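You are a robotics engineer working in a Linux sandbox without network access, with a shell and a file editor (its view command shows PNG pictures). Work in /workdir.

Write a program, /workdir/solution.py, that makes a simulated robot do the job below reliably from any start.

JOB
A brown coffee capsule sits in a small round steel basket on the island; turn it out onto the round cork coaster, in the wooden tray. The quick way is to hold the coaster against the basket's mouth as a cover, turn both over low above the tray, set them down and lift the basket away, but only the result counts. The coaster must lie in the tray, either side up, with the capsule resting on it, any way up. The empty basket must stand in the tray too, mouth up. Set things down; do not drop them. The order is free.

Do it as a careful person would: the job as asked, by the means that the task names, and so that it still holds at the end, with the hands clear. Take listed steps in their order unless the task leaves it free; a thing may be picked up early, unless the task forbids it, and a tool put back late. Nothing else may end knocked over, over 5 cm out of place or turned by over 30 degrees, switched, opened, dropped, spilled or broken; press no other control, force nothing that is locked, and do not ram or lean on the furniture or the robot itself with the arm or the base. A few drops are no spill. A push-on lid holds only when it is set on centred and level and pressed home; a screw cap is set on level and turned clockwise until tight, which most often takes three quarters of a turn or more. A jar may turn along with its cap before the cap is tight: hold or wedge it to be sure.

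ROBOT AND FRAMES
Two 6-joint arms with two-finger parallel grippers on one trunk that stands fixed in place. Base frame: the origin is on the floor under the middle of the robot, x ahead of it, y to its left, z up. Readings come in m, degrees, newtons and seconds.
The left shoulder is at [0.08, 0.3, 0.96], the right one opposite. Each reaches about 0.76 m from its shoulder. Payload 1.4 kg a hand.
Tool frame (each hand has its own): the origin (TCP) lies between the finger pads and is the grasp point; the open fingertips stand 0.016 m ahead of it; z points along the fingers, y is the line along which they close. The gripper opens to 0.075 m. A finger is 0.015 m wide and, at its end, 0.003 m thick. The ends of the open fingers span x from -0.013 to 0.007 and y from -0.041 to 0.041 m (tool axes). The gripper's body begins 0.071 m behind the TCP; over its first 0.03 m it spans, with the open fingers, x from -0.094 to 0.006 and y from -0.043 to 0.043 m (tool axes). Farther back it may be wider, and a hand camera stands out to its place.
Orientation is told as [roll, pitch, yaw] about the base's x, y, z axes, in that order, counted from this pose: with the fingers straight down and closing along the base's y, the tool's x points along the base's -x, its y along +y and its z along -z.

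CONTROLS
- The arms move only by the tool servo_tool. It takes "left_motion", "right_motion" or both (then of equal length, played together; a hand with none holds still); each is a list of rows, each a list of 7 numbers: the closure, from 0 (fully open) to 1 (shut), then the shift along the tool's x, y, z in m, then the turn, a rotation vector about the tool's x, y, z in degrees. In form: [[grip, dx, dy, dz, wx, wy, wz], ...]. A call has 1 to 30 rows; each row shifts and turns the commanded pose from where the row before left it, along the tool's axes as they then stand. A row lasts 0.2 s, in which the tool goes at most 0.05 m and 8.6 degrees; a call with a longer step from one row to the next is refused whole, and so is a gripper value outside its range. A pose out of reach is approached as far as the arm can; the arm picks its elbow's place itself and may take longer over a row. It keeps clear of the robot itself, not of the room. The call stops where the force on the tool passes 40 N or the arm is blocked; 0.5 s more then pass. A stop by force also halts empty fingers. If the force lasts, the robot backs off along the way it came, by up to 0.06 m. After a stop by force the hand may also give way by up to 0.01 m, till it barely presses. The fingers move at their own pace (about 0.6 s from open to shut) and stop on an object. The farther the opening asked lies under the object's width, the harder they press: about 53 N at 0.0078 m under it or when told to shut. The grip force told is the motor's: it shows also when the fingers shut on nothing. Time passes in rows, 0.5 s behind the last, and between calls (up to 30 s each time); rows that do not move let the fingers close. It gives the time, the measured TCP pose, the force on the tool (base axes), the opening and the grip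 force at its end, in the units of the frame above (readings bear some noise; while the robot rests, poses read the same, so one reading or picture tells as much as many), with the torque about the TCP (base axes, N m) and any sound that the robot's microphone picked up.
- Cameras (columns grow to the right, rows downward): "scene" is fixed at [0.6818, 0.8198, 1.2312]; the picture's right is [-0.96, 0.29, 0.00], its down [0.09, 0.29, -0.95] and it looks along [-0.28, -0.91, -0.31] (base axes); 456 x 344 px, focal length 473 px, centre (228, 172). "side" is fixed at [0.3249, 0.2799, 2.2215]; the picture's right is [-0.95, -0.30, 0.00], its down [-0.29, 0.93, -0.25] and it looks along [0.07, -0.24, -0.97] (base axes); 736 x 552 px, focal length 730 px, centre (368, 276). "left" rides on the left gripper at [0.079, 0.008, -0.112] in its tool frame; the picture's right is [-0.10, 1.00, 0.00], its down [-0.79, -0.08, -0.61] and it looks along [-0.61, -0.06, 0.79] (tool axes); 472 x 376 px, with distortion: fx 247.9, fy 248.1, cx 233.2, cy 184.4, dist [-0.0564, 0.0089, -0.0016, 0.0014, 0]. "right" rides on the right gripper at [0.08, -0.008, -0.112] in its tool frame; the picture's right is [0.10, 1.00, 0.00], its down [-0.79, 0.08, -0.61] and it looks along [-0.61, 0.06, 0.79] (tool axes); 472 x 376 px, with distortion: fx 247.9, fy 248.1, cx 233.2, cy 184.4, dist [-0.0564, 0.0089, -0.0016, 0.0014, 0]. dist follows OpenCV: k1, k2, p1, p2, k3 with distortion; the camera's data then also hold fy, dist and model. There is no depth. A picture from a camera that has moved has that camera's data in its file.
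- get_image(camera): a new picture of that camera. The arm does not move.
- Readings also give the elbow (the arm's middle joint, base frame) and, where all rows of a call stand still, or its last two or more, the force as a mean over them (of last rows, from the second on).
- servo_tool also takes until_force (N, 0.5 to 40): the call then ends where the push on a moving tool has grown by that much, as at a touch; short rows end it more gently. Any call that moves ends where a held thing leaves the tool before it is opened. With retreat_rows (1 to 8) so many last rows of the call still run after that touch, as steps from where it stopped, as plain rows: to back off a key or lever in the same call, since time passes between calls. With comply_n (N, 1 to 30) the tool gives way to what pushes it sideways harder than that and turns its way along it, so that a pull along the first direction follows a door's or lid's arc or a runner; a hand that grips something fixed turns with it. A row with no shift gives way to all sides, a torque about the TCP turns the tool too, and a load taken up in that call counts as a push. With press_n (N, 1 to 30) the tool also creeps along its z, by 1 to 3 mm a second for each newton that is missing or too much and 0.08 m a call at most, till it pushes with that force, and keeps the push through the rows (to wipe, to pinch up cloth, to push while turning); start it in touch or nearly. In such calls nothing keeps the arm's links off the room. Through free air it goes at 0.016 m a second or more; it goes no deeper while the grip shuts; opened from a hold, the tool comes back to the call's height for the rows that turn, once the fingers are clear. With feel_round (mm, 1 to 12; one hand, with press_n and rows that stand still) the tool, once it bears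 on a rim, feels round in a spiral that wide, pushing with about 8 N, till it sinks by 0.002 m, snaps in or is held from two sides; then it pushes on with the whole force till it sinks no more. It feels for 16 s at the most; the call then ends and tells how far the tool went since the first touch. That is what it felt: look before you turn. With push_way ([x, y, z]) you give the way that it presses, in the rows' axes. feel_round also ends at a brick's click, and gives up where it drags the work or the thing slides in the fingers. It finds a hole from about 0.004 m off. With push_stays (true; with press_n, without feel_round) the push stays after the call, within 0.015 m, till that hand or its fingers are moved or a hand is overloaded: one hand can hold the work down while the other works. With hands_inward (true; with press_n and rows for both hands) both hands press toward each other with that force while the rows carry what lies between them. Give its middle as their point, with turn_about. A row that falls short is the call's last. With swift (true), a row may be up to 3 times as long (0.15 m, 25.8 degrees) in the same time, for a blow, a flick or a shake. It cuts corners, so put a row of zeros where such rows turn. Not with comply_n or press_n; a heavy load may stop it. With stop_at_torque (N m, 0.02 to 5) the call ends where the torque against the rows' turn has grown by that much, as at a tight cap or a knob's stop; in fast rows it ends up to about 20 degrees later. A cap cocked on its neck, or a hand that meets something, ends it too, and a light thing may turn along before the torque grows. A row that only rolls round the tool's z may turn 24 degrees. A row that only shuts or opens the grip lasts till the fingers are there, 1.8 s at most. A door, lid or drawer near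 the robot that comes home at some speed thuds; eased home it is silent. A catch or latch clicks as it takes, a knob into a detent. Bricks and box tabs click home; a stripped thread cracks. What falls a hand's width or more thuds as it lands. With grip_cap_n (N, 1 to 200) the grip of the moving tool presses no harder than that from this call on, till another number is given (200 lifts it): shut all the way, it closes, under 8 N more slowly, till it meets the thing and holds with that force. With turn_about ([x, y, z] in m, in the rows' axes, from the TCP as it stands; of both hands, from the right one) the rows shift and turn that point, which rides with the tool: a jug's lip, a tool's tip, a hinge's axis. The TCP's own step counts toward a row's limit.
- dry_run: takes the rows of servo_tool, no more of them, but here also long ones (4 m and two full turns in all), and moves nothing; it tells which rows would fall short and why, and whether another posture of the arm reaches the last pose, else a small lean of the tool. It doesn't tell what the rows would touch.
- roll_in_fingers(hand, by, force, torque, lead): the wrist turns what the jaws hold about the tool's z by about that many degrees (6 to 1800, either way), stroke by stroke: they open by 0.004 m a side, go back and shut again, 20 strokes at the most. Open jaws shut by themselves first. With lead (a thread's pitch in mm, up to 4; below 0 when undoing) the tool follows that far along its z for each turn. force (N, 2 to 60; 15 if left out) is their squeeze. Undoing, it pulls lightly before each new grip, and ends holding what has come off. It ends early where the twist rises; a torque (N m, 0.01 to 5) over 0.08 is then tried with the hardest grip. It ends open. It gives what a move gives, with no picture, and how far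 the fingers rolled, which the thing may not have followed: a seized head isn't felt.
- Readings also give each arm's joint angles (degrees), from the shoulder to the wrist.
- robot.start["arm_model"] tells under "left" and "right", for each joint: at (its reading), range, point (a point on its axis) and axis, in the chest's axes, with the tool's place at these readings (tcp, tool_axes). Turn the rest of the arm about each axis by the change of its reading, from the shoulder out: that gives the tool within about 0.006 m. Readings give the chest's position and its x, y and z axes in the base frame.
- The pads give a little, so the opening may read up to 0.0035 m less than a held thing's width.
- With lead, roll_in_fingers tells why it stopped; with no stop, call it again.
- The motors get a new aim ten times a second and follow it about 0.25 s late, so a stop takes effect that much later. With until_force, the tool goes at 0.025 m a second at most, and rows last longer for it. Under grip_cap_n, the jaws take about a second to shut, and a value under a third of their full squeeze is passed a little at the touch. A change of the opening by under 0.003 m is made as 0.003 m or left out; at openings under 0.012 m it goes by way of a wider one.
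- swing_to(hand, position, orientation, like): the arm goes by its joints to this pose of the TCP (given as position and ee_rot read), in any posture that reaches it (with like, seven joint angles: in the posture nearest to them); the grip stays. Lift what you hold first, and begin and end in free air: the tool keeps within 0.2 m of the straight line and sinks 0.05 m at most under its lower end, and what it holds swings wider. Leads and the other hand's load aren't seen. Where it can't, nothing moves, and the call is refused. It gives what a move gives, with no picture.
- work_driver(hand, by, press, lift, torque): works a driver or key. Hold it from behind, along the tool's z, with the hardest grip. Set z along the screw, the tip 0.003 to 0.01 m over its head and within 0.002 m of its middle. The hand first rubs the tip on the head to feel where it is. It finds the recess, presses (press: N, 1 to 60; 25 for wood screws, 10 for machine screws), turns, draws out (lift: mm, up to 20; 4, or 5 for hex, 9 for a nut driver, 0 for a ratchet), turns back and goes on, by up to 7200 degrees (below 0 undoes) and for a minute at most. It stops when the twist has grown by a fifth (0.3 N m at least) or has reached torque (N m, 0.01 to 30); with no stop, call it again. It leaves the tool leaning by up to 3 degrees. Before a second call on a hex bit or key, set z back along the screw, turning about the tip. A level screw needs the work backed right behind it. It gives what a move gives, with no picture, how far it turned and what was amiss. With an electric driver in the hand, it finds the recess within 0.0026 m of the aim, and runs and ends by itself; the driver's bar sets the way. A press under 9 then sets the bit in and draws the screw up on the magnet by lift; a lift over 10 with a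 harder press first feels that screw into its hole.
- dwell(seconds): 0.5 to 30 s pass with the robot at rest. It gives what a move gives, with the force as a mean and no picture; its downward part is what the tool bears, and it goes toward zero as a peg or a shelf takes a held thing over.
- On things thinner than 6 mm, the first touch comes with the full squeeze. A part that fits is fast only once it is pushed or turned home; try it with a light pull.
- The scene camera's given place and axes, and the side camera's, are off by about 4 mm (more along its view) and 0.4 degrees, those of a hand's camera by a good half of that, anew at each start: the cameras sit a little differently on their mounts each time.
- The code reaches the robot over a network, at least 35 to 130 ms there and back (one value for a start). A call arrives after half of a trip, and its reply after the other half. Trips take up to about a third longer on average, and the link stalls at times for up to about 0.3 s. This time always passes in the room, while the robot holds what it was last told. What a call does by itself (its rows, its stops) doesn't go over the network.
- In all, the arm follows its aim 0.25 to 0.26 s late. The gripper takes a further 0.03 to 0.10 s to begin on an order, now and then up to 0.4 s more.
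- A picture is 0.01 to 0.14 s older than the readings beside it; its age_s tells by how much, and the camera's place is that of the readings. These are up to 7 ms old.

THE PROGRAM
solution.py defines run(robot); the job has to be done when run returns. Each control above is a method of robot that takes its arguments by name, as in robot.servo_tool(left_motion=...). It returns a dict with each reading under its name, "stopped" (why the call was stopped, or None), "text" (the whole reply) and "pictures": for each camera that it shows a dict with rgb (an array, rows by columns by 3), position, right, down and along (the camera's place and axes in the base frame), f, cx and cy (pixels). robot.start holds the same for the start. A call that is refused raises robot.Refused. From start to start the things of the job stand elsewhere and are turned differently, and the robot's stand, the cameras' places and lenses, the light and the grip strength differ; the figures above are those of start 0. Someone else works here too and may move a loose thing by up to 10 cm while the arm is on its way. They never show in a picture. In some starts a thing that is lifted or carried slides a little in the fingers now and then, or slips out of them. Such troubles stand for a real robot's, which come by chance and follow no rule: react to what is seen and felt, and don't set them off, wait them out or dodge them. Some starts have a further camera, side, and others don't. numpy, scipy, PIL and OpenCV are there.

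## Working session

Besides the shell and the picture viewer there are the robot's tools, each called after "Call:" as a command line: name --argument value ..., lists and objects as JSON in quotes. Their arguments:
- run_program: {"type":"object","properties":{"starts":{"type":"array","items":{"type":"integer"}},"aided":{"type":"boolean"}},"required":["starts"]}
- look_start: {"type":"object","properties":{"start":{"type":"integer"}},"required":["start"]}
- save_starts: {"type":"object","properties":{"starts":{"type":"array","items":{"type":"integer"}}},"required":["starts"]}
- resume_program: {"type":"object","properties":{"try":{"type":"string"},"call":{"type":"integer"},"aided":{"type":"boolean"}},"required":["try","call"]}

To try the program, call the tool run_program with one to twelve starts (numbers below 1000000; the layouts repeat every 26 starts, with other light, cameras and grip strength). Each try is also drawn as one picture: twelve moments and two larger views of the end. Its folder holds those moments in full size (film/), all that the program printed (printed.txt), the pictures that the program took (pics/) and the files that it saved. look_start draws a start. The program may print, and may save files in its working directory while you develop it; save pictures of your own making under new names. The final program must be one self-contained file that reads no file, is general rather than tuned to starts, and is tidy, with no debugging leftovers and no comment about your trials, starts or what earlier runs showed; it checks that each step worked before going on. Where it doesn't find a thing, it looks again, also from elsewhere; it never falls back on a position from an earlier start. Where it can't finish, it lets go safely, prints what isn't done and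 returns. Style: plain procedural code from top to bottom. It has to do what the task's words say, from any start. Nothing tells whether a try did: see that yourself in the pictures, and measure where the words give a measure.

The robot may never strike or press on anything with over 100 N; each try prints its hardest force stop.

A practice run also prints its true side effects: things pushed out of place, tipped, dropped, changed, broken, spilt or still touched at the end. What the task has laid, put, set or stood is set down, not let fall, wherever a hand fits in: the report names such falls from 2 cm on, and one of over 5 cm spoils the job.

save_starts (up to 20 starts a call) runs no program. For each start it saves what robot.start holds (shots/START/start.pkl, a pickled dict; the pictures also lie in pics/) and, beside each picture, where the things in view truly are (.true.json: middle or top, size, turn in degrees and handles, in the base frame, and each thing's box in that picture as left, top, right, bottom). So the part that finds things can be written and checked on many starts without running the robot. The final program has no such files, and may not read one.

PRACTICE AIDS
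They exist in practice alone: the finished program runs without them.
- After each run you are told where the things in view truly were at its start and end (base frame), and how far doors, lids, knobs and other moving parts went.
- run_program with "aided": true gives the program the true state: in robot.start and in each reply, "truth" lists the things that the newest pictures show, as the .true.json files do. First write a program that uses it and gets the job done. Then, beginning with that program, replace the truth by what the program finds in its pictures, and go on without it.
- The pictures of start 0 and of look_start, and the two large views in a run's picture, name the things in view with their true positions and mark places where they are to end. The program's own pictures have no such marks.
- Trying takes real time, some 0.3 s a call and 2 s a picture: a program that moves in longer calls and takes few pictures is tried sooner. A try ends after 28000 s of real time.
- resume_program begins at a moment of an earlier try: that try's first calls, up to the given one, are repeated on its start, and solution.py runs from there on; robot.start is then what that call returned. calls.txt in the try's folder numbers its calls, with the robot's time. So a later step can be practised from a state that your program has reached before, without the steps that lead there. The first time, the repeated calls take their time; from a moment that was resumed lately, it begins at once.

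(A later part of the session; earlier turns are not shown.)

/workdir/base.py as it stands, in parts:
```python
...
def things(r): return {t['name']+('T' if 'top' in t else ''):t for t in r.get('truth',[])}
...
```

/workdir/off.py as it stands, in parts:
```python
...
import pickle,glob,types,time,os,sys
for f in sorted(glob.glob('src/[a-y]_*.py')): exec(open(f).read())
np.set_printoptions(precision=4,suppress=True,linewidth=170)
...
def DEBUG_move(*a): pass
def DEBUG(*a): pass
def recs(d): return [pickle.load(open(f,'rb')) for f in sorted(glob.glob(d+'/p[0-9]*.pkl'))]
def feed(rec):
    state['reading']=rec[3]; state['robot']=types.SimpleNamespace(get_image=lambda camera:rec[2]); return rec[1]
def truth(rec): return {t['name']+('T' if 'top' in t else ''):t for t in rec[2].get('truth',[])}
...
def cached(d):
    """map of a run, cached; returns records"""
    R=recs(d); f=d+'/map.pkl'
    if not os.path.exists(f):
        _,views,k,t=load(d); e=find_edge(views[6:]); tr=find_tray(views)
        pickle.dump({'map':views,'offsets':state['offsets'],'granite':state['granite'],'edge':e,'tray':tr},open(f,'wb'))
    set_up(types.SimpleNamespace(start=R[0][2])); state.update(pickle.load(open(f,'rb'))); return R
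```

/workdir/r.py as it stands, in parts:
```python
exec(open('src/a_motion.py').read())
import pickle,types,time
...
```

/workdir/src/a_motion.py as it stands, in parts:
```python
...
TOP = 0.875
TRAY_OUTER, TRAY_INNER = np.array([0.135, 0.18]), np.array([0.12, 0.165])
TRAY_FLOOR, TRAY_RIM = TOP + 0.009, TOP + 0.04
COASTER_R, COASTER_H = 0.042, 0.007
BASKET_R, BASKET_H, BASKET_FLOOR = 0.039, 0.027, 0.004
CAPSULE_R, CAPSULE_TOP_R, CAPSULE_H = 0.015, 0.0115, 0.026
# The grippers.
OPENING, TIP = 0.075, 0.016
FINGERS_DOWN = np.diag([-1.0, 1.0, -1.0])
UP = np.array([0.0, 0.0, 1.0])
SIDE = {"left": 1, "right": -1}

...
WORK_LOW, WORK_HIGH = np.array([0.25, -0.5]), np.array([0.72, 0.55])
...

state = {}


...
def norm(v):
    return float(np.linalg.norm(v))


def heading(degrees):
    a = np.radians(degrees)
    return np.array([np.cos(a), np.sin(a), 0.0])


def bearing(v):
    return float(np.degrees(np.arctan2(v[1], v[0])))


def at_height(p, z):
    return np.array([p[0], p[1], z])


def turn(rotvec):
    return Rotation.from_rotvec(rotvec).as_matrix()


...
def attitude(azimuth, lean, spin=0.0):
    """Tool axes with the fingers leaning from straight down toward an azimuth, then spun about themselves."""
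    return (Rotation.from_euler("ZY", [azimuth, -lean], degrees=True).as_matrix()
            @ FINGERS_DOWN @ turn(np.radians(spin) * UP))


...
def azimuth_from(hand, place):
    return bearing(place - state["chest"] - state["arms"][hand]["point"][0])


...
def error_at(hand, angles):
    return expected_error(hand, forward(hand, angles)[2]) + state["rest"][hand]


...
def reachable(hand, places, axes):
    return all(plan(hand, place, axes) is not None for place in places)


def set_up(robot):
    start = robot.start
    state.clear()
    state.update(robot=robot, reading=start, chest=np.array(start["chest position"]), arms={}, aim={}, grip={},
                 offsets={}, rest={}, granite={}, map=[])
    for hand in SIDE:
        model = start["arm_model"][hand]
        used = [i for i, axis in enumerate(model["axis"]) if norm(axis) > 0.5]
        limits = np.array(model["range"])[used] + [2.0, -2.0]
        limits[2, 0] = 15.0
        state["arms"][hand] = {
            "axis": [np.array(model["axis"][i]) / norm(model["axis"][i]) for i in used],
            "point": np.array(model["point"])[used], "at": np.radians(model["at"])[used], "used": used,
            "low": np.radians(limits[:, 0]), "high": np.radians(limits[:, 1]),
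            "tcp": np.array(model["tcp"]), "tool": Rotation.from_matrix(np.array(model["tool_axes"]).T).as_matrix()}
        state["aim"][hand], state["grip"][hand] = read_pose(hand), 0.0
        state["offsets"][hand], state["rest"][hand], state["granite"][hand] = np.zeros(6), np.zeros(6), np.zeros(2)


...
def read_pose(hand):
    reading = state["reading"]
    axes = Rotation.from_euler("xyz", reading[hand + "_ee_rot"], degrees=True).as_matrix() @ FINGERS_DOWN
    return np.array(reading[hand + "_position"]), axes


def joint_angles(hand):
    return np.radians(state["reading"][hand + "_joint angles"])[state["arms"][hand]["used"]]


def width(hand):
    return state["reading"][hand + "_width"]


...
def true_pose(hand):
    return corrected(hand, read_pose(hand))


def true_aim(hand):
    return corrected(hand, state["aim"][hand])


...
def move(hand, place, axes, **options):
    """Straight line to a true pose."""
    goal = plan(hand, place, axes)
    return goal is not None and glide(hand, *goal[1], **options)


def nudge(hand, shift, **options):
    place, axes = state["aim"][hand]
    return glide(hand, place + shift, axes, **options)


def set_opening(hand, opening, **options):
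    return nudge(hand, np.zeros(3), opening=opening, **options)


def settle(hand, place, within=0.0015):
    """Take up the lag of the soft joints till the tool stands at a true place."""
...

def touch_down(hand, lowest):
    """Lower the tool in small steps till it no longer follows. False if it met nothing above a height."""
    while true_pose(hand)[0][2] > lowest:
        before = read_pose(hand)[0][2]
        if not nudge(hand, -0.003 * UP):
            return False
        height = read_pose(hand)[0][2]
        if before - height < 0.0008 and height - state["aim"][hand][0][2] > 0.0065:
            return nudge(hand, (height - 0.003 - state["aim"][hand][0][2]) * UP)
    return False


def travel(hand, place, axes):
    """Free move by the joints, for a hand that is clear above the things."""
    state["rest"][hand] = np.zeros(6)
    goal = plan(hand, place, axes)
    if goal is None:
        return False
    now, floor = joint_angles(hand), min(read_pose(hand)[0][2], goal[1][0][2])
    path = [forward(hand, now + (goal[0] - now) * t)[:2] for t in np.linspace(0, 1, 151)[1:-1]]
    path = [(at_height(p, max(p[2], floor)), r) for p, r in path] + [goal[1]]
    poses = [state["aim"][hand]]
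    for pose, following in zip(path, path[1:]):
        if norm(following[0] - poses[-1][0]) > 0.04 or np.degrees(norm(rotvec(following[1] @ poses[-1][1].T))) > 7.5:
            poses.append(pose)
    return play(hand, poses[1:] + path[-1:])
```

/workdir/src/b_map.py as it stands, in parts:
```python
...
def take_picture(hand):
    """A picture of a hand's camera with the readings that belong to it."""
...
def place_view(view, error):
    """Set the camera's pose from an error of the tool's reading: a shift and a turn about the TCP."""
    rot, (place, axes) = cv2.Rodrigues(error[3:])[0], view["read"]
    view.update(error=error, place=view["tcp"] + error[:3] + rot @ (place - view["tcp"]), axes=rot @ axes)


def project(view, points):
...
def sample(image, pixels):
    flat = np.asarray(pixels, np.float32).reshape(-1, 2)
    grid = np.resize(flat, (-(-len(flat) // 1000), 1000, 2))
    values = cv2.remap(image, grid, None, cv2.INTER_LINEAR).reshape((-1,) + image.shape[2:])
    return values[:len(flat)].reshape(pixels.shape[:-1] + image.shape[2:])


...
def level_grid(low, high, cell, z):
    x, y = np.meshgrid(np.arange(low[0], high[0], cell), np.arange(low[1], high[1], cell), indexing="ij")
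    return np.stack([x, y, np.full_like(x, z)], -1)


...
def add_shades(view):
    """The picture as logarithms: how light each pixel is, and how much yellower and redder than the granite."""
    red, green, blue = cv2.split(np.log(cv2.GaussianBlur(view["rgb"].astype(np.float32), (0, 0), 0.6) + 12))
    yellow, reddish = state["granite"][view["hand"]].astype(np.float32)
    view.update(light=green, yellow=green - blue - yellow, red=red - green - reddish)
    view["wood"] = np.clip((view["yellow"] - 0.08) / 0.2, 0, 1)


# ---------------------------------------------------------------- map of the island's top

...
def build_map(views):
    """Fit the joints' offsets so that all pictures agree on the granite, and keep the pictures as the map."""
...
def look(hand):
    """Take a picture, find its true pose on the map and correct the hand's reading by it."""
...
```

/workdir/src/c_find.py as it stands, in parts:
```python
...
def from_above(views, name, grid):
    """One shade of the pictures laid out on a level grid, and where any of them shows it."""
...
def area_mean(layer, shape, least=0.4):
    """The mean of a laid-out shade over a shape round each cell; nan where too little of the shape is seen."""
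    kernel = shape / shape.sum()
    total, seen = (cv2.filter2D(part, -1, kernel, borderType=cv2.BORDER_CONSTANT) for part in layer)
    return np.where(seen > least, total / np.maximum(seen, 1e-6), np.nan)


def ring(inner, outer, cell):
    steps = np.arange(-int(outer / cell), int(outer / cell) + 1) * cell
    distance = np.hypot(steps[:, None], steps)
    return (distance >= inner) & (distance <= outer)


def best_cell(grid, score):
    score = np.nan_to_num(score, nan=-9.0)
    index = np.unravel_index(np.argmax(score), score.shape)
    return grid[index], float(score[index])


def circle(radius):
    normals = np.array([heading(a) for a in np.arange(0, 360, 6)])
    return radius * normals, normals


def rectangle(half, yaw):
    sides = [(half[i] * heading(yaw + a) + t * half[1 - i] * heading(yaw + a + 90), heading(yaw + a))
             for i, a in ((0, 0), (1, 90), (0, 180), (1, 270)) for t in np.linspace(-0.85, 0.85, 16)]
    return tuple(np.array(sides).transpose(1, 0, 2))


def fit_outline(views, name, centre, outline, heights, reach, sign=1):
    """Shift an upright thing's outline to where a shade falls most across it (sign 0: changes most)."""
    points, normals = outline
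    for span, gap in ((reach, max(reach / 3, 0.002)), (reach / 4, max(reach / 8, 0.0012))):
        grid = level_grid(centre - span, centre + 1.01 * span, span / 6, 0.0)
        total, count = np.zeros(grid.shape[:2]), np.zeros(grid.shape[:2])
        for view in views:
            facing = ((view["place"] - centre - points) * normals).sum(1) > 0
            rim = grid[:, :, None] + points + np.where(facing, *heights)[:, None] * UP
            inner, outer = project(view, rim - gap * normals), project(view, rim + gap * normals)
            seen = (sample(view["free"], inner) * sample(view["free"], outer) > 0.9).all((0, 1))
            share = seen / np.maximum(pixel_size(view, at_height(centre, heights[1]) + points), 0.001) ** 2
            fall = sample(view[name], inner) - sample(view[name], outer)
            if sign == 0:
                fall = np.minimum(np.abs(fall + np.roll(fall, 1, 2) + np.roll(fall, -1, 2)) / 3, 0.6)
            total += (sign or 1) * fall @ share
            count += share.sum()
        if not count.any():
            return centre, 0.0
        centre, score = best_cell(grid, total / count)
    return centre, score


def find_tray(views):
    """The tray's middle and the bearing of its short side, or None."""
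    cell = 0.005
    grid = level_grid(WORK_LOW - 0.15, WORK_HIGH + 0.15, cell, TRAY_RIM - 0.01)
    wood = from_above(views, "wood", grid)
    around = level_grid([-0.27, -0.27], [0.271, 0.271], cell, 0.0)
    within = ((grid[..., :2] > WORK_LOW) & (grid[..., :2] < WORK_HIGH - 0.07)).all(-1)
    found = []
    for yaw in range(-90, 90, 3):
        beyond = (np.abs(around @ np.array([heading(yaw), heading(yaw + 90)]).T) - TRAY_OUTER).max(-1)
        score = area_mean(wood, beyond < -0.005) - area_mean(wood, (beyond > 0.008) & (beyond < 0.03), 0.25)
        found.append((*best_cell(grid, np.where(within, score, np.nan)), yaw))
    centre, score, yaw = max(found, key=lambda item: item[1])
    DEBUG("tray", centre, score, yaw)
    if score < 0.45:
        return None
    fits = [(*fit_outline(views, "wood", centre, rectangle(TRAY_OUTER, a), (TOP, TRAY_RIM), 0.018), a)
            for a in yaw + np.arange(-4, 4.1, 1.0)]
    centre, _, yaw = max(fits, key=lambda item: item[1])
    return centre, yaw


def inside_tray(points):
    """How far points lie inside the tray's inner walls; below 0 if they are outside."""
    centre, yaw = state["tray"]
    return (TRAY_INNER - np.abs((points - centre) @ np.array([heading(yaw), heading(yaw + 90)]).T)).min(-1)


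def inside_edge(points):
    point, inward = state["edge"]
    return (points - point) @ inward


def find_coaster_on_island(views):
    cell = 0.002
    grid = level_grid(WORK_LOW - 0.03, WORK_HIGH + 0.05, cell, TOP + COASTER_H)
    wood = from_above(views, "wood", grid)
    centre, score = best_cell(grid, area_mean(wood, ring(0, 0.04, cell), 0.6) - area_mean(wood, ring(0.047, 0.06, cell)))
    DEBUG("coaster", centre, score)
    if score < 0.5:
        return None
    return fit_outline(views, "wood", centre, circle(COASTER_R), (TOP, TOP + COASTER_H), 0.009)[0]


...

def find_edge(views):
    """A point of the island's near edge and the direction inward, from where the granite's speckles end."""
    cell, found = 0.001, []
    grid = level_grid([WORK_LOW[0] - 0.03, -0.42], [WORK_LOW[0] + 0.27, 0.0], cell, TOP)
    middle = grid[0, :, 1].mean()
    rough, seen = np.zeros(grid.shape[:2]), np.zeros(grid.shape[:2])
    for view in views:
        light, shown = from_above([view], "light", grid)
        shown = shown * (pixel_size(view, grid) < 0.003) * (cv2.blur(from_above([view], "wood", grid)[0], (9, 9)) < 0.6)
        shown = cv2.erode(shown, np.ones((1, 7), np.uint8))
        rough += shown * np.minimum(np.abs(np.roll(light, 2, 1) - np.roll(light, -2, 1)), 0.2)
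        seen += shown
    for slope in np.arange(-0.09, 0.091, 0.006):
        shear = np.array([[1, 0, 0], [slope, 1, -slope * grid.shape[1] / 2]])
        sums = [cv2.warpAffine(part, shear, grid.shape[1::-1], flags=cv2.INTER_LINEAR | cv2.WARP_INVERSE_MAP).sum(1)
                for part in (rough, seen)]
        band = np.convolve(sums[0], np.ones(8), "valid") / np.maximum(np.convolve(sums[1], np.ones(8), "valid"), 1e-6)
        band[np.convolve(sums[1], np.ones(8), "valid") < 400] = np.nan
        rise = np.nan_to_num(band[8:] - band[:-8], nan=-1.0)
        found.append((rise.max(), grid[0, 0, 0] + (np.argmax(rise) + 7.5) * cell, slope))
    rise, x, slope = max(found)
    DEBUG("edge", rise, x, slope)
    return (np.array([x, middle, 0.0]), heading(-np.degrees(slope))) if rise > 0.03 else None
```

View /workdir/v/t.png

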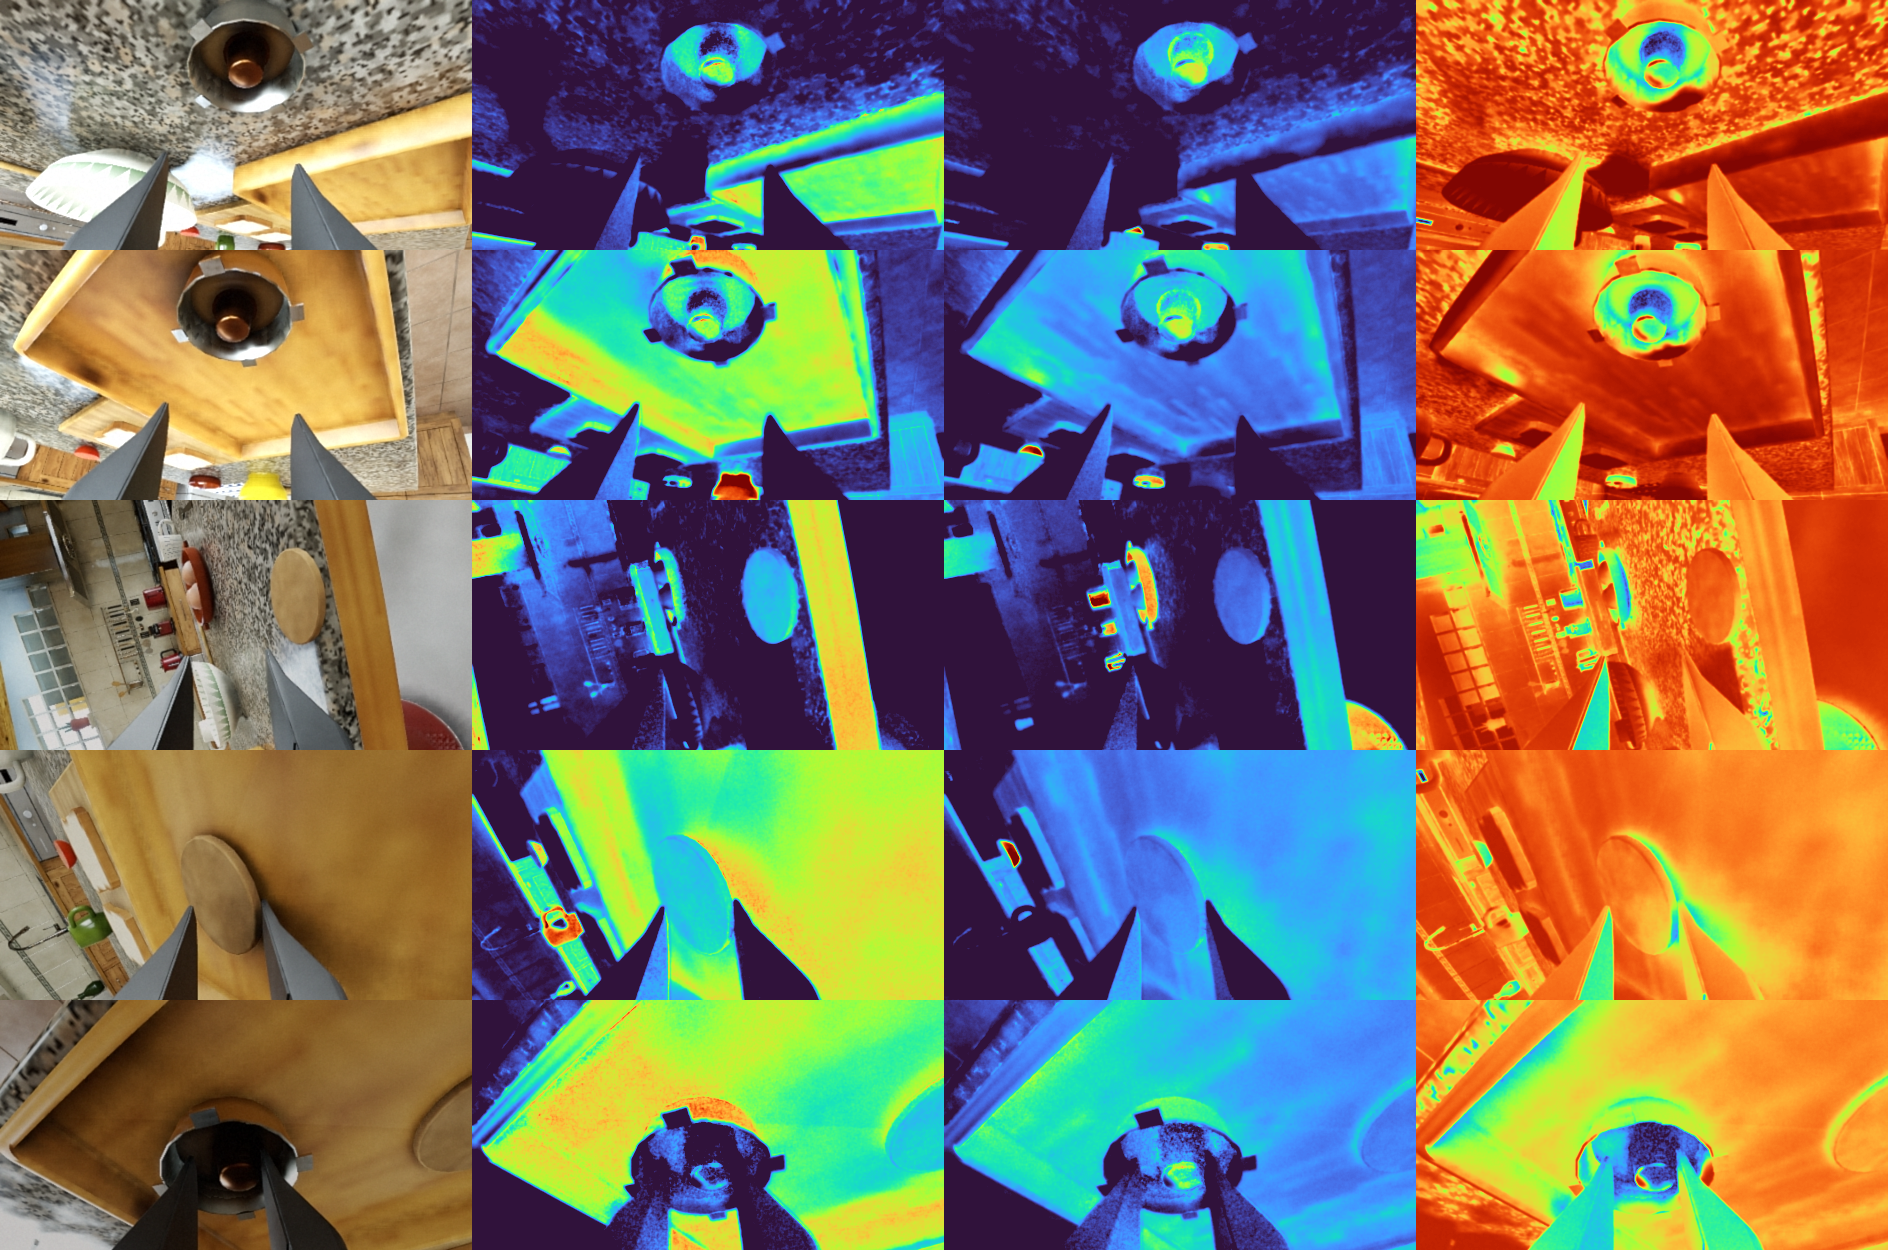

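```bash
cd /workdir && python3 - <<'E'
s=open('src/a_motion.py').read()
old=s[s.index('def touch_down'):s.index('def travel')]
new='''def touch_down(hand, expected):
    """Lower the tool in small steps till it no longer follows. False if it meets nothing near the expected height."""
    heights = [read_pose(hand)[0][2]]
    while true_pose(hand)[0][2] > expected - 0.015 and nudge(hand, -0.003 * UP):
        heights.append(read_pose(hand)[0][2])
        lead = heights[-1] - state["aim"][hand][0][2]
        if len(heights) > 2 and (heights[-3] - heights[-1] < 0.0015 and lead > 0.008 or lead > 0.018):
            return nudge(hand, (lead - 0.003) * UP)
    return False


'''
open('src/a_motion.py','w').write(s.replace(old,new))
s=open('src/b_map.py').read()
s=s.replace('''    view["wood"] = np.clip((view["yellow"] - 0.08) / 0.2, 0, 1)
''','''    view["wood"] = np.clip((view["yellow"] - 0.08) / 0.2, 0, 1)
    view["rust"] = view["red"] - 0.5 * view["yellow"]
    view["glow"] = red - 0.5 * blue
''')
open('src/b_map.py','w').write(s)
s=open('src/c_find.py').read()
old=s[s.index('def fit_outline'):s.index('def find_tray')]
new='''def fit_outline(views, name, foot, outline, heights, spans, sign=1):
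    """Shift an upright thing's outline, within the spans, to where a shade falls most across it.

    The heights are those of the outline where it faces the camera and where it faces away.
    With sign -1 the shade is to rise, with 0 to change either way."""
    points, normals = outline
    steps = np.stack(np.meshgrid(*[np.linspace(-1, 1, 9)] * len(spans)), -1).reshape(-1, len(spans)) @ spans
    for scale in (1.0, 0.45, 0.2, 0.08):
        feet, total, count = foot + scale * steps, 0.0, 1e-9
        for view in views:
            rim = points + np.where(((view["place"] - foot - points) * normals).sum(1) > 0, *heights)[:, None] * UP
            along = project(view, foot + rim + 0.001 * np.cross(UP, normals)) - project(view, foot + rim)
            across = along[:, ::-1] * [-1, 1] / np.maximum(np.linalg.norm(along, axis=1, keepdims=True), 1e-6)
            distance = np.linalg.norm(foot + rim - view["place"], axis=1)
            gap = np.maximum(0.25 * scale * norm(spans[0]) * view["lens"][0, 0] / distance, 1.3)
            pixels = project(view, feet[:, None] + rim)
            inner, outer = pixels - gap[:, None] * across, pixels + gap[:, None] * across
            share = (sample(view["free"], inner) * sample(view["free"], outer) > 0.9) / distance ** 4
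            fall = sample(view[name], inner) - sample(view[name], outer)
            if sign == 0:
                fall = np.minimum(np.abs(fall + np.roll(fall, 1, 1) + np.roll(fall, -1, 1)) / 3, 0.6)
            total, count = total + (sign or 1) * (fall * share).sum(1), count + share.sum(1)
        foot, score = best_cell(feet, total / np.maximum(count, 0.8 * count.max()))
    return foot, score


'''
s=s.replace(old,new)
s=s.replace('''fit_outline(views, "wood", centre, rectangle(TRAY_OUTER, a), (TOP, TRAY_RIM), 0.018), a)''','''fit_outline(views, "wood", at_height(centre, TOP), rectangle(TRAY_OUTER, a), (0, TRAY_RIM - TOP),
                          0.018 * LEVEL), a)''')
old=s[s.index('def find_coaster_on_island'):s.index('def find_edge')]
new='''def island_grid(height):
    """A grid over the work area, and which of its cells lie over the bare island."""
    grid = level_grid(WORK_LOW - 0.05, WORK_HIGH + 0.07, CELL, TOP + height)
    return grid, (inside_edge(grid) > -0.005) & (grid[..., 0] < WORK_HIGH[0]) & (inside_tray(grid) < -0.025)


def tray_grid(height):
    """A grid over the tray, and which of its cells lie over the tray's floor."""
    grid = level_grid(state["tray"][0] - 0.24, state["tray"][0] + 0.24, CELL, TRAY_FLOOR + height)
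    return grid, inside_tray(grid) > 0.0


def find_coaster(views):
    """The middle of the coaster's underside, or None."""
    grid, possible = island_grid(COASTER_H)
    wood = from_above(views, "wood", grid)
    score = area_mean(wood, ring(0.02, 0.04), 0.6) - area_mean(wood, ring(0.047, 0.06))
    centre, score = best_cell(grid, np.where(possible, score, np.nan))
    DEBUG("coaster island", centre, score)
    if score > 0.5:
        return fit_outline(views, "wood", at_height(centre, TOP), circle(COASTER_R), (0, COASTER_H), 0.009 * LEVEL)[0]
    grid, possible = tray_grid(COASTER_H)
    yellow, light = from_above(views, "yellow", grid), from_above(views, "light", grid)
    disc, around = ring(0.028, 0.04), ring(0.046, 0.054)
    possible &= (inside_tray(grid) > 0.03) & (area_mean(yellow, disc, 0.6) > 0.2)
    possible &= area_mean(light, disc) > area_mean(light, around) - 0.3
    centre, score = best_cell(grid, np.where(possible, area_mean(yellow, around) - area_mean(yellow, disc), np.nan))
    foot, edge = fit_outline(views, "yellow", at_height(centre, TRAY_FLOOR), circle(COASTER_R), (0, COASTER_H),
                             0.012 * LEVEL, -1)
    DEBUG("coaster tray", centre, score, edge)
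    return foot if score > 0.1 and edge > 0.08 else None


def find_basket(views):
    """The middle of the basket's underside, or None."""
    mouth = circle(BASKET_R - 0.001), (BASKET_H, BASKET_H), 0.012 * LEVEL
    grid, possible = tray_grid(BASKET_H)
    yellow, light = from_above(views, "yellow", grid), from_above(views, "light", grid)
    possible &= (inside_tray(grid) > 0.02) & (area_mean(light, ring(0, 0.03), 0.6) < area_mean(light, ring(0.047, 0.06)) - 0.4)
    score = area_mean(yellow, ring(0.047, 0.06)) - area_mean(yellow, ring(0.028, 0.037), 0.6)
    centre, score = best_cell(grid, np.where(possible, score, np.nan))
    DEBUG("basket tray", centre, score)
    if score > 0.25:
        return fit_outline(views, "yellow", at_height(centre, TRAY_FLOOR), *mouth, -1)[0]
    grid, possible = island_grid(BASKET_H)
    light, rust = from_above(views, "light", grid), from_above(views, "rust", grid)
    score = (area_mean(light, ring(0.05, 0.07)) - area_mean(light, ring(0, 0.032), 0.6)
             - 4 * np.abs(area_mean(rust, ring(0.045, 0.06))))
    centre, score = best_cell(grid, np.where(possible & (inside_edge(grid) > 0.02), score, np.nan))
    DEBUG("basket island", centre, score)
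    return fit_outline(views, "light", at_height(centre, TOP), *mouth, 0)[0] if score > 0.4 else None


def level_under(place):
    """The height of what a small thing at this place rests on."""
    for thing, radius, height in (("basket", BASKET_R, BASKET_FLOOR), ("coaster", COASTER_R, COASTER_H)):
        if state["at"].get(thing) is not None and apart(place, state["at"][thing]) < radius:
            return state["at"][thing][2] + height
    return TRAY_FLOOR if inside_tray(place) > 0 else TOP


def find_capsule(views):
    """The middle of the capsule's underside, or None."""
    grid, possible = island_grid(0.03)
    rust = from_above(views, "rust", grid)
    score = area_mean(rust, ring(0, 0.012), 0.8) - 2 * np.maximum(area_mean(rust, ring(0.028, 0.04)), 0)
    centre, score = best_cell(grid, np.where(possible | (inside_tray(grid) > 0), score, np.nan))
    DEBUG("capsule", centre, score)
    if score < 0.15:
        return None
    return fit_outline(views, "glow", at_height(centre, level_under(centre)), circle(CAPSULE_TOP_R),
                       (CAPSULE_H, CAPSULE_H), 0.012 * LEVEL)[0]


FINDERS = {"basket": find_basket, "coaster": find_coaster, "capsule": find_capsule}


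'''
s=s.replace(old,new)
s=s.replace('''def ring(inner, outer, cell):
    steps = np.arange(-int(outer / cell), int(outer / cell) + 1) * cell''','''def ring(inner, outer):
    steps = np.arange(-int(outer / CELL), int(outer / CELL) + 1) * CELL''')
open('src/c_find.py','w').write(s)
s=open('src/a_motion.py').read()
s=s.replace('''UP = np.array([0.0, 0.0, 1.0])
''','''UP, LEVEL = np.eye(3)[2], np.eye(3)[:2]
''').replace('''state = {}
''','''CELL = 0.002

state = {}
''',1).replace('''def at_height''','''def apart(a, b):
    return norm((a - b)[:2])


def at_height''').replace("granite={}, map=[])","granite={}, map=[], at={})")
s=s.replace('''OPENING, TIP = 0.075, 0.016
''','''OPENING, TIP = 0.075, np.array([-0.003, 0.0, 0.016])
HOVER = TOP + 0.095
''')
open('src/a_motion.py','w').write(s)
E
cat > src/d_steps.py <<'E'


# ---------------------------------------------------------------- looking round

def rise(hand, height=HOVER):
    gap = height - true_pose(hand)[0][2]
    return gap < 0.01 or nudge(hand, (height - true_aim(hand)[0][2]) * UP)


def park(hand):
    place = np.array([0.24, SIDE[hand] * 0.52, 1.04])
    if apart(true_pose(hand)[0], place) > 0.04:
        rise(hand)
        travel(hand, place, attitude(SIDE[hand] * 45, 20))


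def go(hand, place, axes):
    """Bring an empty hand to a pose above the things, with the other hand out of its way."""
    park("left" if hand == "right" else "right")
    return rise(hand) and travel(hand, place, axes)


def over(target, axes):
    """The place, up along the fingers, from which the hand's camera shows a target in front of the fingertips."""
    return target - axes[:, 2] * max(0.1, (HOVER - target[2]) / -axes[2, 2])


def look_from(hand, place, axes):
    if not go(hand, place, axes):
        return []
    if state["grip"][hand] > 0:
        set_opening(hand, OPENING)
    return [look(hand)]


def look_at(target, hands=("left", "right")):
    """A picture of a place, by the hand that gets the steepest view of it."""
    for lean in range(10, 46, 5):
        for hand in sorted(hands, key=lambda h: abs(azimuth_from(h, target))):
            axes = attitude(azimuth_from(hand, target), lean)
            if reachable(hand, [over(target, axes)], axes):
                return look_from(hand, over(target, axes), axes)
    return []


def survey_poses(hand):
    side = SIDE[hand]
    return [(np.array([x, side * y, 1.05]), attitude(-side * azimuth, lean, side * spin)) for x, y, azimuth, lean, spin
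            in ((0.36, 0.33, 0, 14, 0), (0.38, 0.08, 20, 18, 0), (0.45, 0.16, 20, 26, 70), (0.45, 0.38, -5, 20, 90))]


def survey():
    """Map the island from both hands and find its edge, the tray and the things."""
    views = []
    for hand in SIDE:
        rise(hand, 1.0)
    for hand in SIDE:
        views += [take_picture(hand) for pose in survey_poses(hand) if travel(hand, *pose)]
        park(hand)
    build_map(views)
    state["edge"] = find_edge([view for view in views if view["place"][0] > 0.38])
    state["tray"] = find_tray(views)
    if state["edge"] is None or state["tray"] is None:
        return False
    for thing, finder in FINDERS.items():
        state["at"][thing] = finder(views)
    return True


def locate(thing, hands=("left", "right")):
    """Look for a thing where it was last seen, and else all over the tray and the island."""
    last, found = state["at"][thing], None
    if last is not None:
        found = FINDERS[thing](look_at(last + 0.015 * UP, hands))
    for hand in sorted(SIDE, key=lambda h: last is not None and SIDE[h] * last[1] < 0):
        if found is None:
            found = FINDERS[thing]([view for pose in survey_poses(hand) for view in look_from(hand, *pose)])
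            if found is not None:
                found = FINDERS[thing](look_at(found + 0.015 * UP))
    state["at"][thing] = found
    DEBUG_found(thing)
    return found


def close_look(hand, thing, axes, height):
    """Look at a thing as the hand is about to take it. None if it is not where it was."""
    last = state["at"][thing]
    found = FINDERS[thing](look_from(hand, over(last + height * UP, axes), axes))
    if found is not None:
        state["at"][thing] = found
    DEBUG_found(thing)
    return found if found is not None and apart(found, last) < 0.025 else None


def tray_spots(wanted, margin, clearance, others):
    """Places on the tray's floor that keep off its walls and off other things, the nearest to a wanted one first."""
    spots = level_grid(state["tray"][0] - 0.2, state["tray"][0] + 0.2, 0.005, TRAY_FLOOR).reshape(-1, 3)
    free = inside_tray(spots) > margin
    for other in others:
        if state["at"][other] is not None:
            free &= np.linalg.norm((spots - state["at"][other])[:, :2], axis=1) > clearance
    return sorted(spots[free], key=lambda spot: apart(spot, wanted))


# ---------------------------------------------------------------- the basket

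def wall_grip(foot, azimuth, lean):
    """The pose in which the fingers straddle the basket's sloping wall, to the left of the azimuth."""
    axes = turn(np.radians(-BASKET_SLOPE) * heading(azimuth)) @ attitude(azimuth, lean)
    tip = foot + (BASKET_R - 0.0035) * heading(azimuth + 90) + 0.006 * np.sin(np.radians(lean)) * heading(azimuth)
    return tip + 0.011 * UP - axes @ TIP, axes


def plan_basket(foot, spot):
    """The hand, its lean and its azimuths for taking the basket between two lugs and setting it on a spot."""
    for lean in range(10, 46, 5):
        for hand in ("right", "left"):
            azimuths = -SIDE[hand] * 45, azimuth_from(hand, spot)
            poses = [wall_grip(place, azimuth, lean) for place, azimuth in zip((foot, spot), azimuths)]
            if all(reachable(hand, [place + z * UP for z in (-0.01, 0.07)], axes) for place, axes in poses):
                return hand, lean, azimuths
    return None


def carry_basket():
    spot = tray_spots(np.array([0.0, -0.4, 0.0]), 0.068, 0.12, ["coaster"])[0]
    way = plan_basket(state["at"]["basket"], spot)
    if way is None:
        return
    hand, lean, azimuths = way
    foot = close_look(hand, "basket", attitude(azimuths[0], lean), BASKET_H)
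    if foot is None:
        return
    place, axes = wall_grip(foot, azimuths[0], lean)
    if (move(hand, place + 0.03 * UP, axes, opening=0.024) and settle(hand, place + 0.03 * UP)
            and move(hand, place, axes, step=0.008) and settle(hand, place)):
        DEBUG_snap(hand, "basket around")
        set_opening(hand, 0.0, grip_cap_n=200)
        DEBUG_snap(hand, "basket gripped")
        lift = (TRAY_RIM + 0.016 - foot[2]) * UP
        goal, goal_axes = wall_grip(spot, azimuths[1], lean)
        if (holding(hand) and move(hand, place + lift + 0.006 * UP, axes, step=0.01) and DEBUG_snap(hand, "basket lifted")
                and move(hand, at_height(goal, (place + lift)[2]), goal_axes, step=0.015) and DEBUG_snap(hand, "basket carried")
                and move(hand, goal + 0.008 * UP, goal_axes, step=0.008) and touch_down(hand, goal[2])):
            state["at"]["basket"] = spot
    DEBUG_snap(hand, "basket down")
    let_go(hand, 0.024)


def holding(hand):
    return state["grip"][hand] == 1 and width(hand) > 0.0009


def let_go(hand, opening):
    """Open the fingers, with what they hold resting on something, and draw them up."""
    set_opening(hand, opening)
    rise(hand)


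# ---------------------------------------------------------------- the coaster

def pull_coaster(goal):
    """Draw the coaster over the island to a place, with two fingertips behind its rim."""
    hand, foot = "right", state["at"]["coaster"]
    way = heading(bearing(goal - foot))
    leans = [lean for lean in (20, 30, 10, 40, 0, -10) if reachable(
        hand, [at_height(p, z) for p in (foot - 0.06 * way, goal - 0.02 * way) for z in (TOP + 0.01, HOVER)],
        attitude(bearing(-way), lean))]
    if not leans:
        return False
    axes = attitude(bearing(-way), leans[0])
    foot = close_look(hand, "coaster", axes, COASTER_H)
    if foot is None:
        return False
    way = heading(bearing(goal - foot))
    first, last = foot - 0.057 * way - axes @ TIP, goal - 0.0425 * way - axes @ TIP
    pulled = (move(hand, first + 0.03 * UP, axes, opening=0.049) and move(hand, first + 0.005 * UP, axes, step=0.008)
              and touch_down(hand, first[2]) and move(hand, at_height(last, true_aim(hand)[0][2]), axes, step=0.008))
    if pulled:
        for _ in range(4):
            short = (last - true_pose(hand)[0]) @ way
            if short < 0.0015 or not nudge(hand, 0.8 * min(short, 0.012) * way, step=0.003):
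                break
        state["at"]["coaster"] = goal
        nudge(hand, at_height(true_pose(hand)[0] - true_aim(hand)[0], 0.004) - 0.008 * way, step=0.01)
    rise(hand)
    return pulled


def measure_overhang():
    """Find the coaster and the island's edge in one picture, taken from above the edge."""
    foot, inward = state["at"]["coaster"], state["edge"][1]
    views = look_from("right", at_height(foot + (0.06 - inside_edge(foot)) * inward, HOVER + 0.015),
                      attitude(bearing(inward), 15, -90))
    edge = find_edge(views)
    if edge is not None and abs(inside_edge(edge[0])) < 0.015:
        state["edge"] = edge
    found = find_coaster(views)
    if found is not None:
        state["at"]["coaster"] = found
    DEBUG_found("coaster")
    return found


def coaster_to_edge():
    """Draw the coaster partly over the island's edge, where the left hand can take it by its faces."""
    for _ in range(6):
        foot = measure_overhang()
        if foot is None or inside_tray(foot) > 0:
            return False
        goal = np.array([foot[0], np.clip(foot[1], -0.215, -0.135), TOP])
        aside = apart(goal, foot) > 0.03
        if not aside and inside_edge(foot) < 0.016:
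            return True
        goal = goal if aside else foot
        if not pull_coaster(goal + ((0.06 if aside else 0.012) - inside_edge(goal)) * state["edge"][1]):
            return False
    return False


def sideways(azimuth, dip):
    """Tool axes with the fingers one above the other, dipping by an angle."""
    return attitude(azimuth, 90 - dip, -90)


def lower_tip(axes, opening):
    return axes @ (TIP - [0, np.sign(axes[2, 1]) * opening / 2, 0])


def sight_coaster(hand):
    """The coaster's place as the hand sees it from close by, its distance taken from its size."""
    view, foot = take_picture(hand), state["at"]["coaster"]
    place_view(view, error_at(hand, joint_angles(hand)))
    ray = (foot - view["place"]) / norm(foot - view["place"])
    level = heading(bearing(ray) + 90)
    seen, score = fit_outline([view], "wood", foot, circle(COASTER_R), (0, COASTER_H),
                              0.014 * np.array([level, np.cross(ray, level), 1.5 * ray]))
    DEBUG("sight", seen - foot, score)
    return seen if score > 0.4 and norm(seen - foot) < 0.018 else None


def carry_coaster():
    if not coaster_to_edge():
        return
    hand, foot, inward, dip, opening = "left", state["at"]["coaster"], state["edge"][1], 20, 0.045
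    azimuths = [a for a in (-30, -35, -40, -45) if reachable(
        hand, [at_height(foot - back * heading(a), z) for back, z in ((0.02, TOP), (0.08, TOP), (0.08, HOVER))],
        sideways(a, dip))]
    if not azimuths:
        return
    ahead, axes = heading(azimuths[0]), sideways(azimuths[0], dip)
    short = (inside_edge(foot) + 0.004 + 0.0075 * abs(np.cross(ahead, inward)[2])) / (ahead @ inward)
    offset = -short * ahead - 0.012 * UP - lower_tip(axes, opening)
    start = foot + offset - 0.04 * ahead
    if not (go(hand, at_height(foot + [0.0, 0.12, 0.0], 1.02), attitude(azimuths[0], 45, -45))
            and travel(hand, at_height(start, HOVER), axes) and move(hand, start + 0.012 * UP, axes, opening=opening)):
        return
    seen = sight_coaster(hand)
    if seen is None:
        return
    state["rest"][hand][:3] += foot - seen
    if not (move(hand, start, axes, step=0.008) and move(hand, foot + offset, axes, step=0.006)
            and settle(hand, foot + offset)):
        nudge(hand, -0.04 * ahead, step=0.01)
        return
    DEBUG_snap(hand, "coaster around")
    scoop = 0.012 + (COASTER_R + short) * np.sin(np.radians(dip)) - (opening - COASTER_H) / 2 * np.cos(np.radians(dip))
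    nudge(hand, (scoop + 0.011) * UP, step=0.005)
    nudge(hand, 0.003 * UP, step=0.0005, opening=0.0, grip_cap_n=200)
    set_opening(hand, 0.0)
    DEBUG_snap(hand, "coaster gripped")

    def hold(far_rim, azimuth, tilt):
        return far_rim - sideways(azimuth, tilt) @ (TIP + (COASTER_R + short) * UP), sideways(azimuth, tilt)

    spot = tray_spots(state["tray"][0] + [0.02, 0.05, 0.0], 0.075, 0.13, ["basket"])[0]
    azimuth = azimuth_from(hand, spot)
    inboard, far_rim = foot + 0.11 * inward + [0.0, 0.02, 0.0], spot + COASTER_R * heading(azimuth)
    crossing = TRAY_RIM + 0.02
    if (holding(hand) and move(hand, *hold(at_height(inboard, TOP + 0.022), azimuths[0], 26), step=0.015)
            and DEBUG_snap(hand, "coaster inboard")
            and move(hand, *hold(at_height(inboard, crossing + 0.005), azimuths[0], 26), step=0.015)
            and move(hand, *hold(at_height(far_rim, crossing), azimuth, 28), step=0.025) and DEBUG_snap(hand, "coaster carried")
            and move(hand, *hold(far_rim + 0.002 * UP, azimuth, 36), step=0.008)):
        DEBUG_snap(hand, "coaster down")
        state["at"]["coaster"] = spot
        ahead, axes = heading(azimuth), sideways(azimuth, 45)
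        set_opening(hand, 0.02)
        move(hand, spot - (short + 0.003) * ahead + 0.004 * UP - lower_tip(axes, 0.04), axes, opening=0.04, step=0.005)
        nudge(hand, -0.035 * ahead, step=0.005)
    let_go(hand, 0.04)


# ---------------------------------------------------------------- the capsule

def carry_capsule():
    hand, foot, goal = "left", state["at"]["capsule"], state["at"]["coaster"] + COASTER_H * UP
    for lean in range(10, 46, 5):
        axes, goal_axes = attitude(azimuth_from(hand, foot), lean), attitude(azimuth_from(hand, goal), lean)
        if all(reachable(hand, [p + z * UP for z in (0.015, 0.08)], a) for p, a in ((foot, axes), (goal, goal_axes))):
            break
    foot = close_look(hand, "capsule", axes, CAPSULE_H)
    if foot is None:
        return
    pads = TIP - 0.007 * UP
    place, goal = foot + 0.016 * UP - axes @ pads, goal + 0.016 * UP - goal_axes @ pads
    if (move(hand, place + 0.03 * UP, axes, opening=0.04) and settle(hand, place + 0.03 * UP)
            and move(hand, place, axes, step=0.008) and settle(hand, place)):
        DEBUG_snap(hand, "capsule around")
        set_opening(hand, 0.0, grip_cap_n=6)
        DEBUG_snap(hand, "capsule gripped")
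        lift = (TRAY_FLOOR + BASKET_H + 0.012 - foot[2]) * UP
        if (holding(hand) and move(hand, place + lift + 0.006 * UP, axes, step=0.008) and DEBUG_snap(hand, "capsule lifted")
                and move(hand, at_height(goal, (place + lift)[2]), goal_axes, step=0.015)
                and move(hand, goal + 0.006 * UP, goal_axes, step=0.008) and touch_down(hand, goal[2])):
            state["at"]["capsule"] = state["at"]["coaster"] + COASTER_H * UP
    DEBUG_snap(hand, "capsule down")
    let_go(hand, 0.044)


# ---------------------------------------------------------------- the job

def is_done(thing):
    foot, coaster = state["at"][thing], state["at"]["coaster"]
    if thing == "capsule":
        return foot is not None and coaster is not None and apart(foot, coaster) < 0.025
    return foot is not None and inside_tray(foot) > 0.03


def achieve(thing, carry):
    for _ in range(5):
        if is_done(thing) or state["at"][thing] is None and locate(thing) is None:
            break
        DEBUG("carry", thing)
        carry()
        locate(thing)
    return is_done(thing)


def run(robot):
    set_up(robot)
    DEBUG_start()
    if survey():
        if achieve("basket", carry_basket) and achieve("coaster", carry_coaster):
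            locate("basket")
            locate("capsule")
            achieve("capsule", carry_capsule)
    for hand in SIDE:
        park(hand)
    print({thing: is_done(thing) for thing in FINDERS})
E
python3 - <<'E'
s=open('/workdir/src/a_motion.py').read()
s=s.replace("BASKET_R, BASKET_H, BASKET_FLOOR = 0.039, 0.027, 0.004","BASKET_R, BASKET_H, BASKET_FLOOR, BASKET_SLOPE = 0.039, 0.027, 0.004, 8.0")
open('/workdir/src/a_motion.py','w').write(s)
E
cat > src/zdbg.py <<'E'


import pickle, time
np.set_printoptions(precision=4,suppress=True,linewidth=170)
DBG={'n':0,'T':{},'lines':[],'snaps':True}
NAMES={'basket':'moka basket','coaster':'cork coaster','capsule':'coffee capsule'}
def LOG(*a):
    with open('log.txt','a') as f: print(*a,file=f)
def DEBUG_move(h):
    r=state['reading']; p,R=true_pose(h); cp,cR=true_aim(h)
    LOG(f"     {h[0]} t={r['time_s']:.1f} p={p} lag={((p-cp)*1000).round(1)} w={r[h+'_width']} gf={r[h+'_gripper_force']} {(r['stopped'] or '')[:200]}")
    extra=[l for l in r['text'].split('\n') if not l.startswith(('time_s','left_','right_','chest','left joints','right joints','stopped'))]
    if extra: LOG('  TEXT',extra)
    if r['stopped'] or extra: print('t=%.0f'%r['time_s'],(r['stopped'] or '')[:90],str(extra)[:90])
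def DEBUG_pic(c,r,tag=''):
    DBG['n']+=1
    pickle.dump((tag,c,r,state['reading'],{k:state.get(k) for k in ('at','edge','tray','rest')}),open('p%03d.pkl'%DBG['n'],'wb'))
    DBG['T'].update({t['name']+('T' if 'top' in t else ''):t for t in r.get('truth',[])}); LOG('  PIC',DBG['n']-1,c,tag)
def DEBUG_start(): DEBUG_pic('start',state['robot'].start)
def DEBUG_true(thing):
    t=DBG['T'].get(NAMES[thing]); return '' if t is None else f"true {t['centre']} yaw {t['yaw']} tilt {t['tilt']}"
def DEBUG_snap(h,tag):
    if DBG['snaps'] and DBG['T']:
        DEBUG_pic(h,state['robot'].get_image(camera=h),tag); LOG('SNAP',tag,'w',width(h),DEBUG_true(tag.split()[0]))
    return True
def DEBUG_found(thing): LOG('FOUND',thing,state['at'][thing],DEBUG_true(thing))
def DEBUG(*a): LOG(' D',*[np.round(x,4) if isinstance(x,(float,np.ndarray,np.floating)) else x for x in a])
E
sed -i 's/src\/\[a-y\]_\*.py/src\/[a-y]_*.py/; s/^def DEBUG(\*a): pass/def DEBUG(*a): pass\nDEBUG_found=DEBUG_start=DEBUG/' off.py
cat > t9.py <<'E'
exec(open('off.py').read())
def DEBUG(*a): print('      D',*[np.round(x,3) if isinstance(x,(float,np.ndarray,np.floating)) else x for x in a])
R=cached('runs/010_start13'); print(state['tray'],state['edge'])
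for i in (9,16,17,20,33,34,40):
    v=look(feed(R[i])); T=truth(R[i]); print(i,v['matched'])
    for th,n in (('basket','moka basket'),('coaster','cork coaster'),('capsule','coffee capsule')):
        t=time.time(); f=FINDERS[th]([v]); state['at'][th]=f; print('   ',th,f,T.get(n,{}).get('centre'),'%.2f'%(time.time()-t))
state['at']['coaster']=np.array([.3225,-.2165,.875]); state['rest']['left']*=0
for i in (21,22): feed(R[i]); print(sight_coaster('left'))
E
rm runs/010_start13/map.pkl; python3 t9.py
```

```text
      D edge 0.061 0.31 0.018
      D tray [0.46  0.2   0.905] 0.723 0
(array([0.4628, 0.1982, 0.875 ]), np.float64(-1.0)) (array([ 0.3095, -0.2105,  0.    ]), array([ 0.9998, -0.018 ,  0.    ]))
9 558
      D basket tray [ 0.223 -0.042  0.911] -9.0
      D basket island [ 0.454 -0.13   0.902] 1.153
    basket [ 0.4578 -0.1221  0.875 ] [0.46, -0.12, 0.888] 0.10
      D coaster island [ 0.448 -0.136  0.882] 0.521
    coaster [ 0.4487 -0.1336  0.875 ] [0.505, -0.284, 0.878] 0.04
      D capsule [ 0.448 -0.132  0.905] 0.317
    capsule [ 0.4556 -0.1244  0.879 ] [0.46, -0.12, 0.892] 0.05
16 0
      D basket tray [0.417 0.112 0.911] 0.38
    basket [0.4144 0.1062 0.884 ] [0.416, 0.106, 0.897] 0.04
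      D coaster island [0.616 0.064 0.882] 0.42
      D coaster tray [0.423 0.144 0.891] 0.177 0.076
    coaster None [0.505, -0.284, 0.878] 0.09
      D capsule [0.408 0.106 0.905] 0.24
    capsule [0.4184 0.1107 0.888 ] [0.421, 0.11, 0.901] 0.06
17 490
      D basket tray [ 0.223 -0.042  0.911] -9.0
      D basket island [ 0.63  -0.154  0.902] 0.502
    basket [ 0.632  -0.1505  0.875 ] [0.416, 0.106, 0.897] 0.10
      D coaster island [ 0.5   -0.284  0.882] 0.987
    coaster [ 0.4993 -0.2855  0.875 ] [0.505, -0.284, 0.878] 0.04
      D capsule [ 0.684 -0.416  0.905] 0.284
    capsule [ 0.6945 -0.4197  0.875 ] [0.421, 0.11, 0.901] 0.05
20 695
      D basket tray [ 0.223 -0.042  0.911] -9.0
      D basket island [ 0.604 -0.1    0.902] 0.488
    basket [ 0.604  -0.1019  0.875 ] [0.416, 0.106, 0.897] 0.10
      D coaster island [ 0.324 -0.218  0.882] 0.923
    coaster [ 0.3223 -0.2163  0.875 ] [0.326, -0.219, 0.878] 0.04
      D capsule [ 0.304 -0.298  0.905] 0.044
    capsule None [0.421, 0.11, 0.901] 0.05
33 45
      D basket tray [0.433 0.108 0.911] 0.32
    basket [0.4195 0.106  0.884 ] [0.416, 0.106, 0.897] 0.04
      D coaster island [0.662 0.414 0.882] 0.462
      D coaster tray [0.489 0.248 0.891] 0.283 0.194
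    coaster [0.4908 0.2463 0.884 ] [0.485, 0.25, 0.887] 0.09
      D capsule [0.42  0.112 0.905] 0.391
    capsule [0.4215 0.1122 0.888 ] [0.421, 0.11, 0.901] 0.05
34 402
      D basket tray [0.419 0.102 0.911] 0.466
    basket [0.4147 0.1065 0.884 ] [0.416, 0.106, 0.897] 0.04
      D coaster island [0.618 0.024 0.882] 0.545
    coaster [0.6175 0.026  0.875 ] [0.485, 0.25, 0.887] 0.04
      D capsule [0.416 0.11  0.905] 0.233
    capsule [0.4192 0.1114 0.888 ] [0.421, 0.11, 0.901] 0.06
40 41
      D basket tray [0.421 0.106 0.911] 0.551
    basket [0.4189 0.1086 0.884 ] [0.416, 0.106, 0.897] 0.04
      D coaster island [0.692 0.164 0.882] 0.434
      D coaster tray [0.489 0.248 0.891] 0.291 0.191
    coaster [0.4904 0.2465 0.884 ] [0.485, 0.25, 0.887] 0.09
      D capsule [0.476 0.248 0.905] 0.558
    capsule [0.4711 0.2502 0.891 ] [0.48, 0.244, 0.904] 0.05
      D sight [ 0.013 -0.005  0.004] 0.688
[ 0.3352 -0.2213  0.8794]
      D sight [ 0.016 -0.004  0.006] 0.724
[ 0.3387 -0.2202  0.8814]
```

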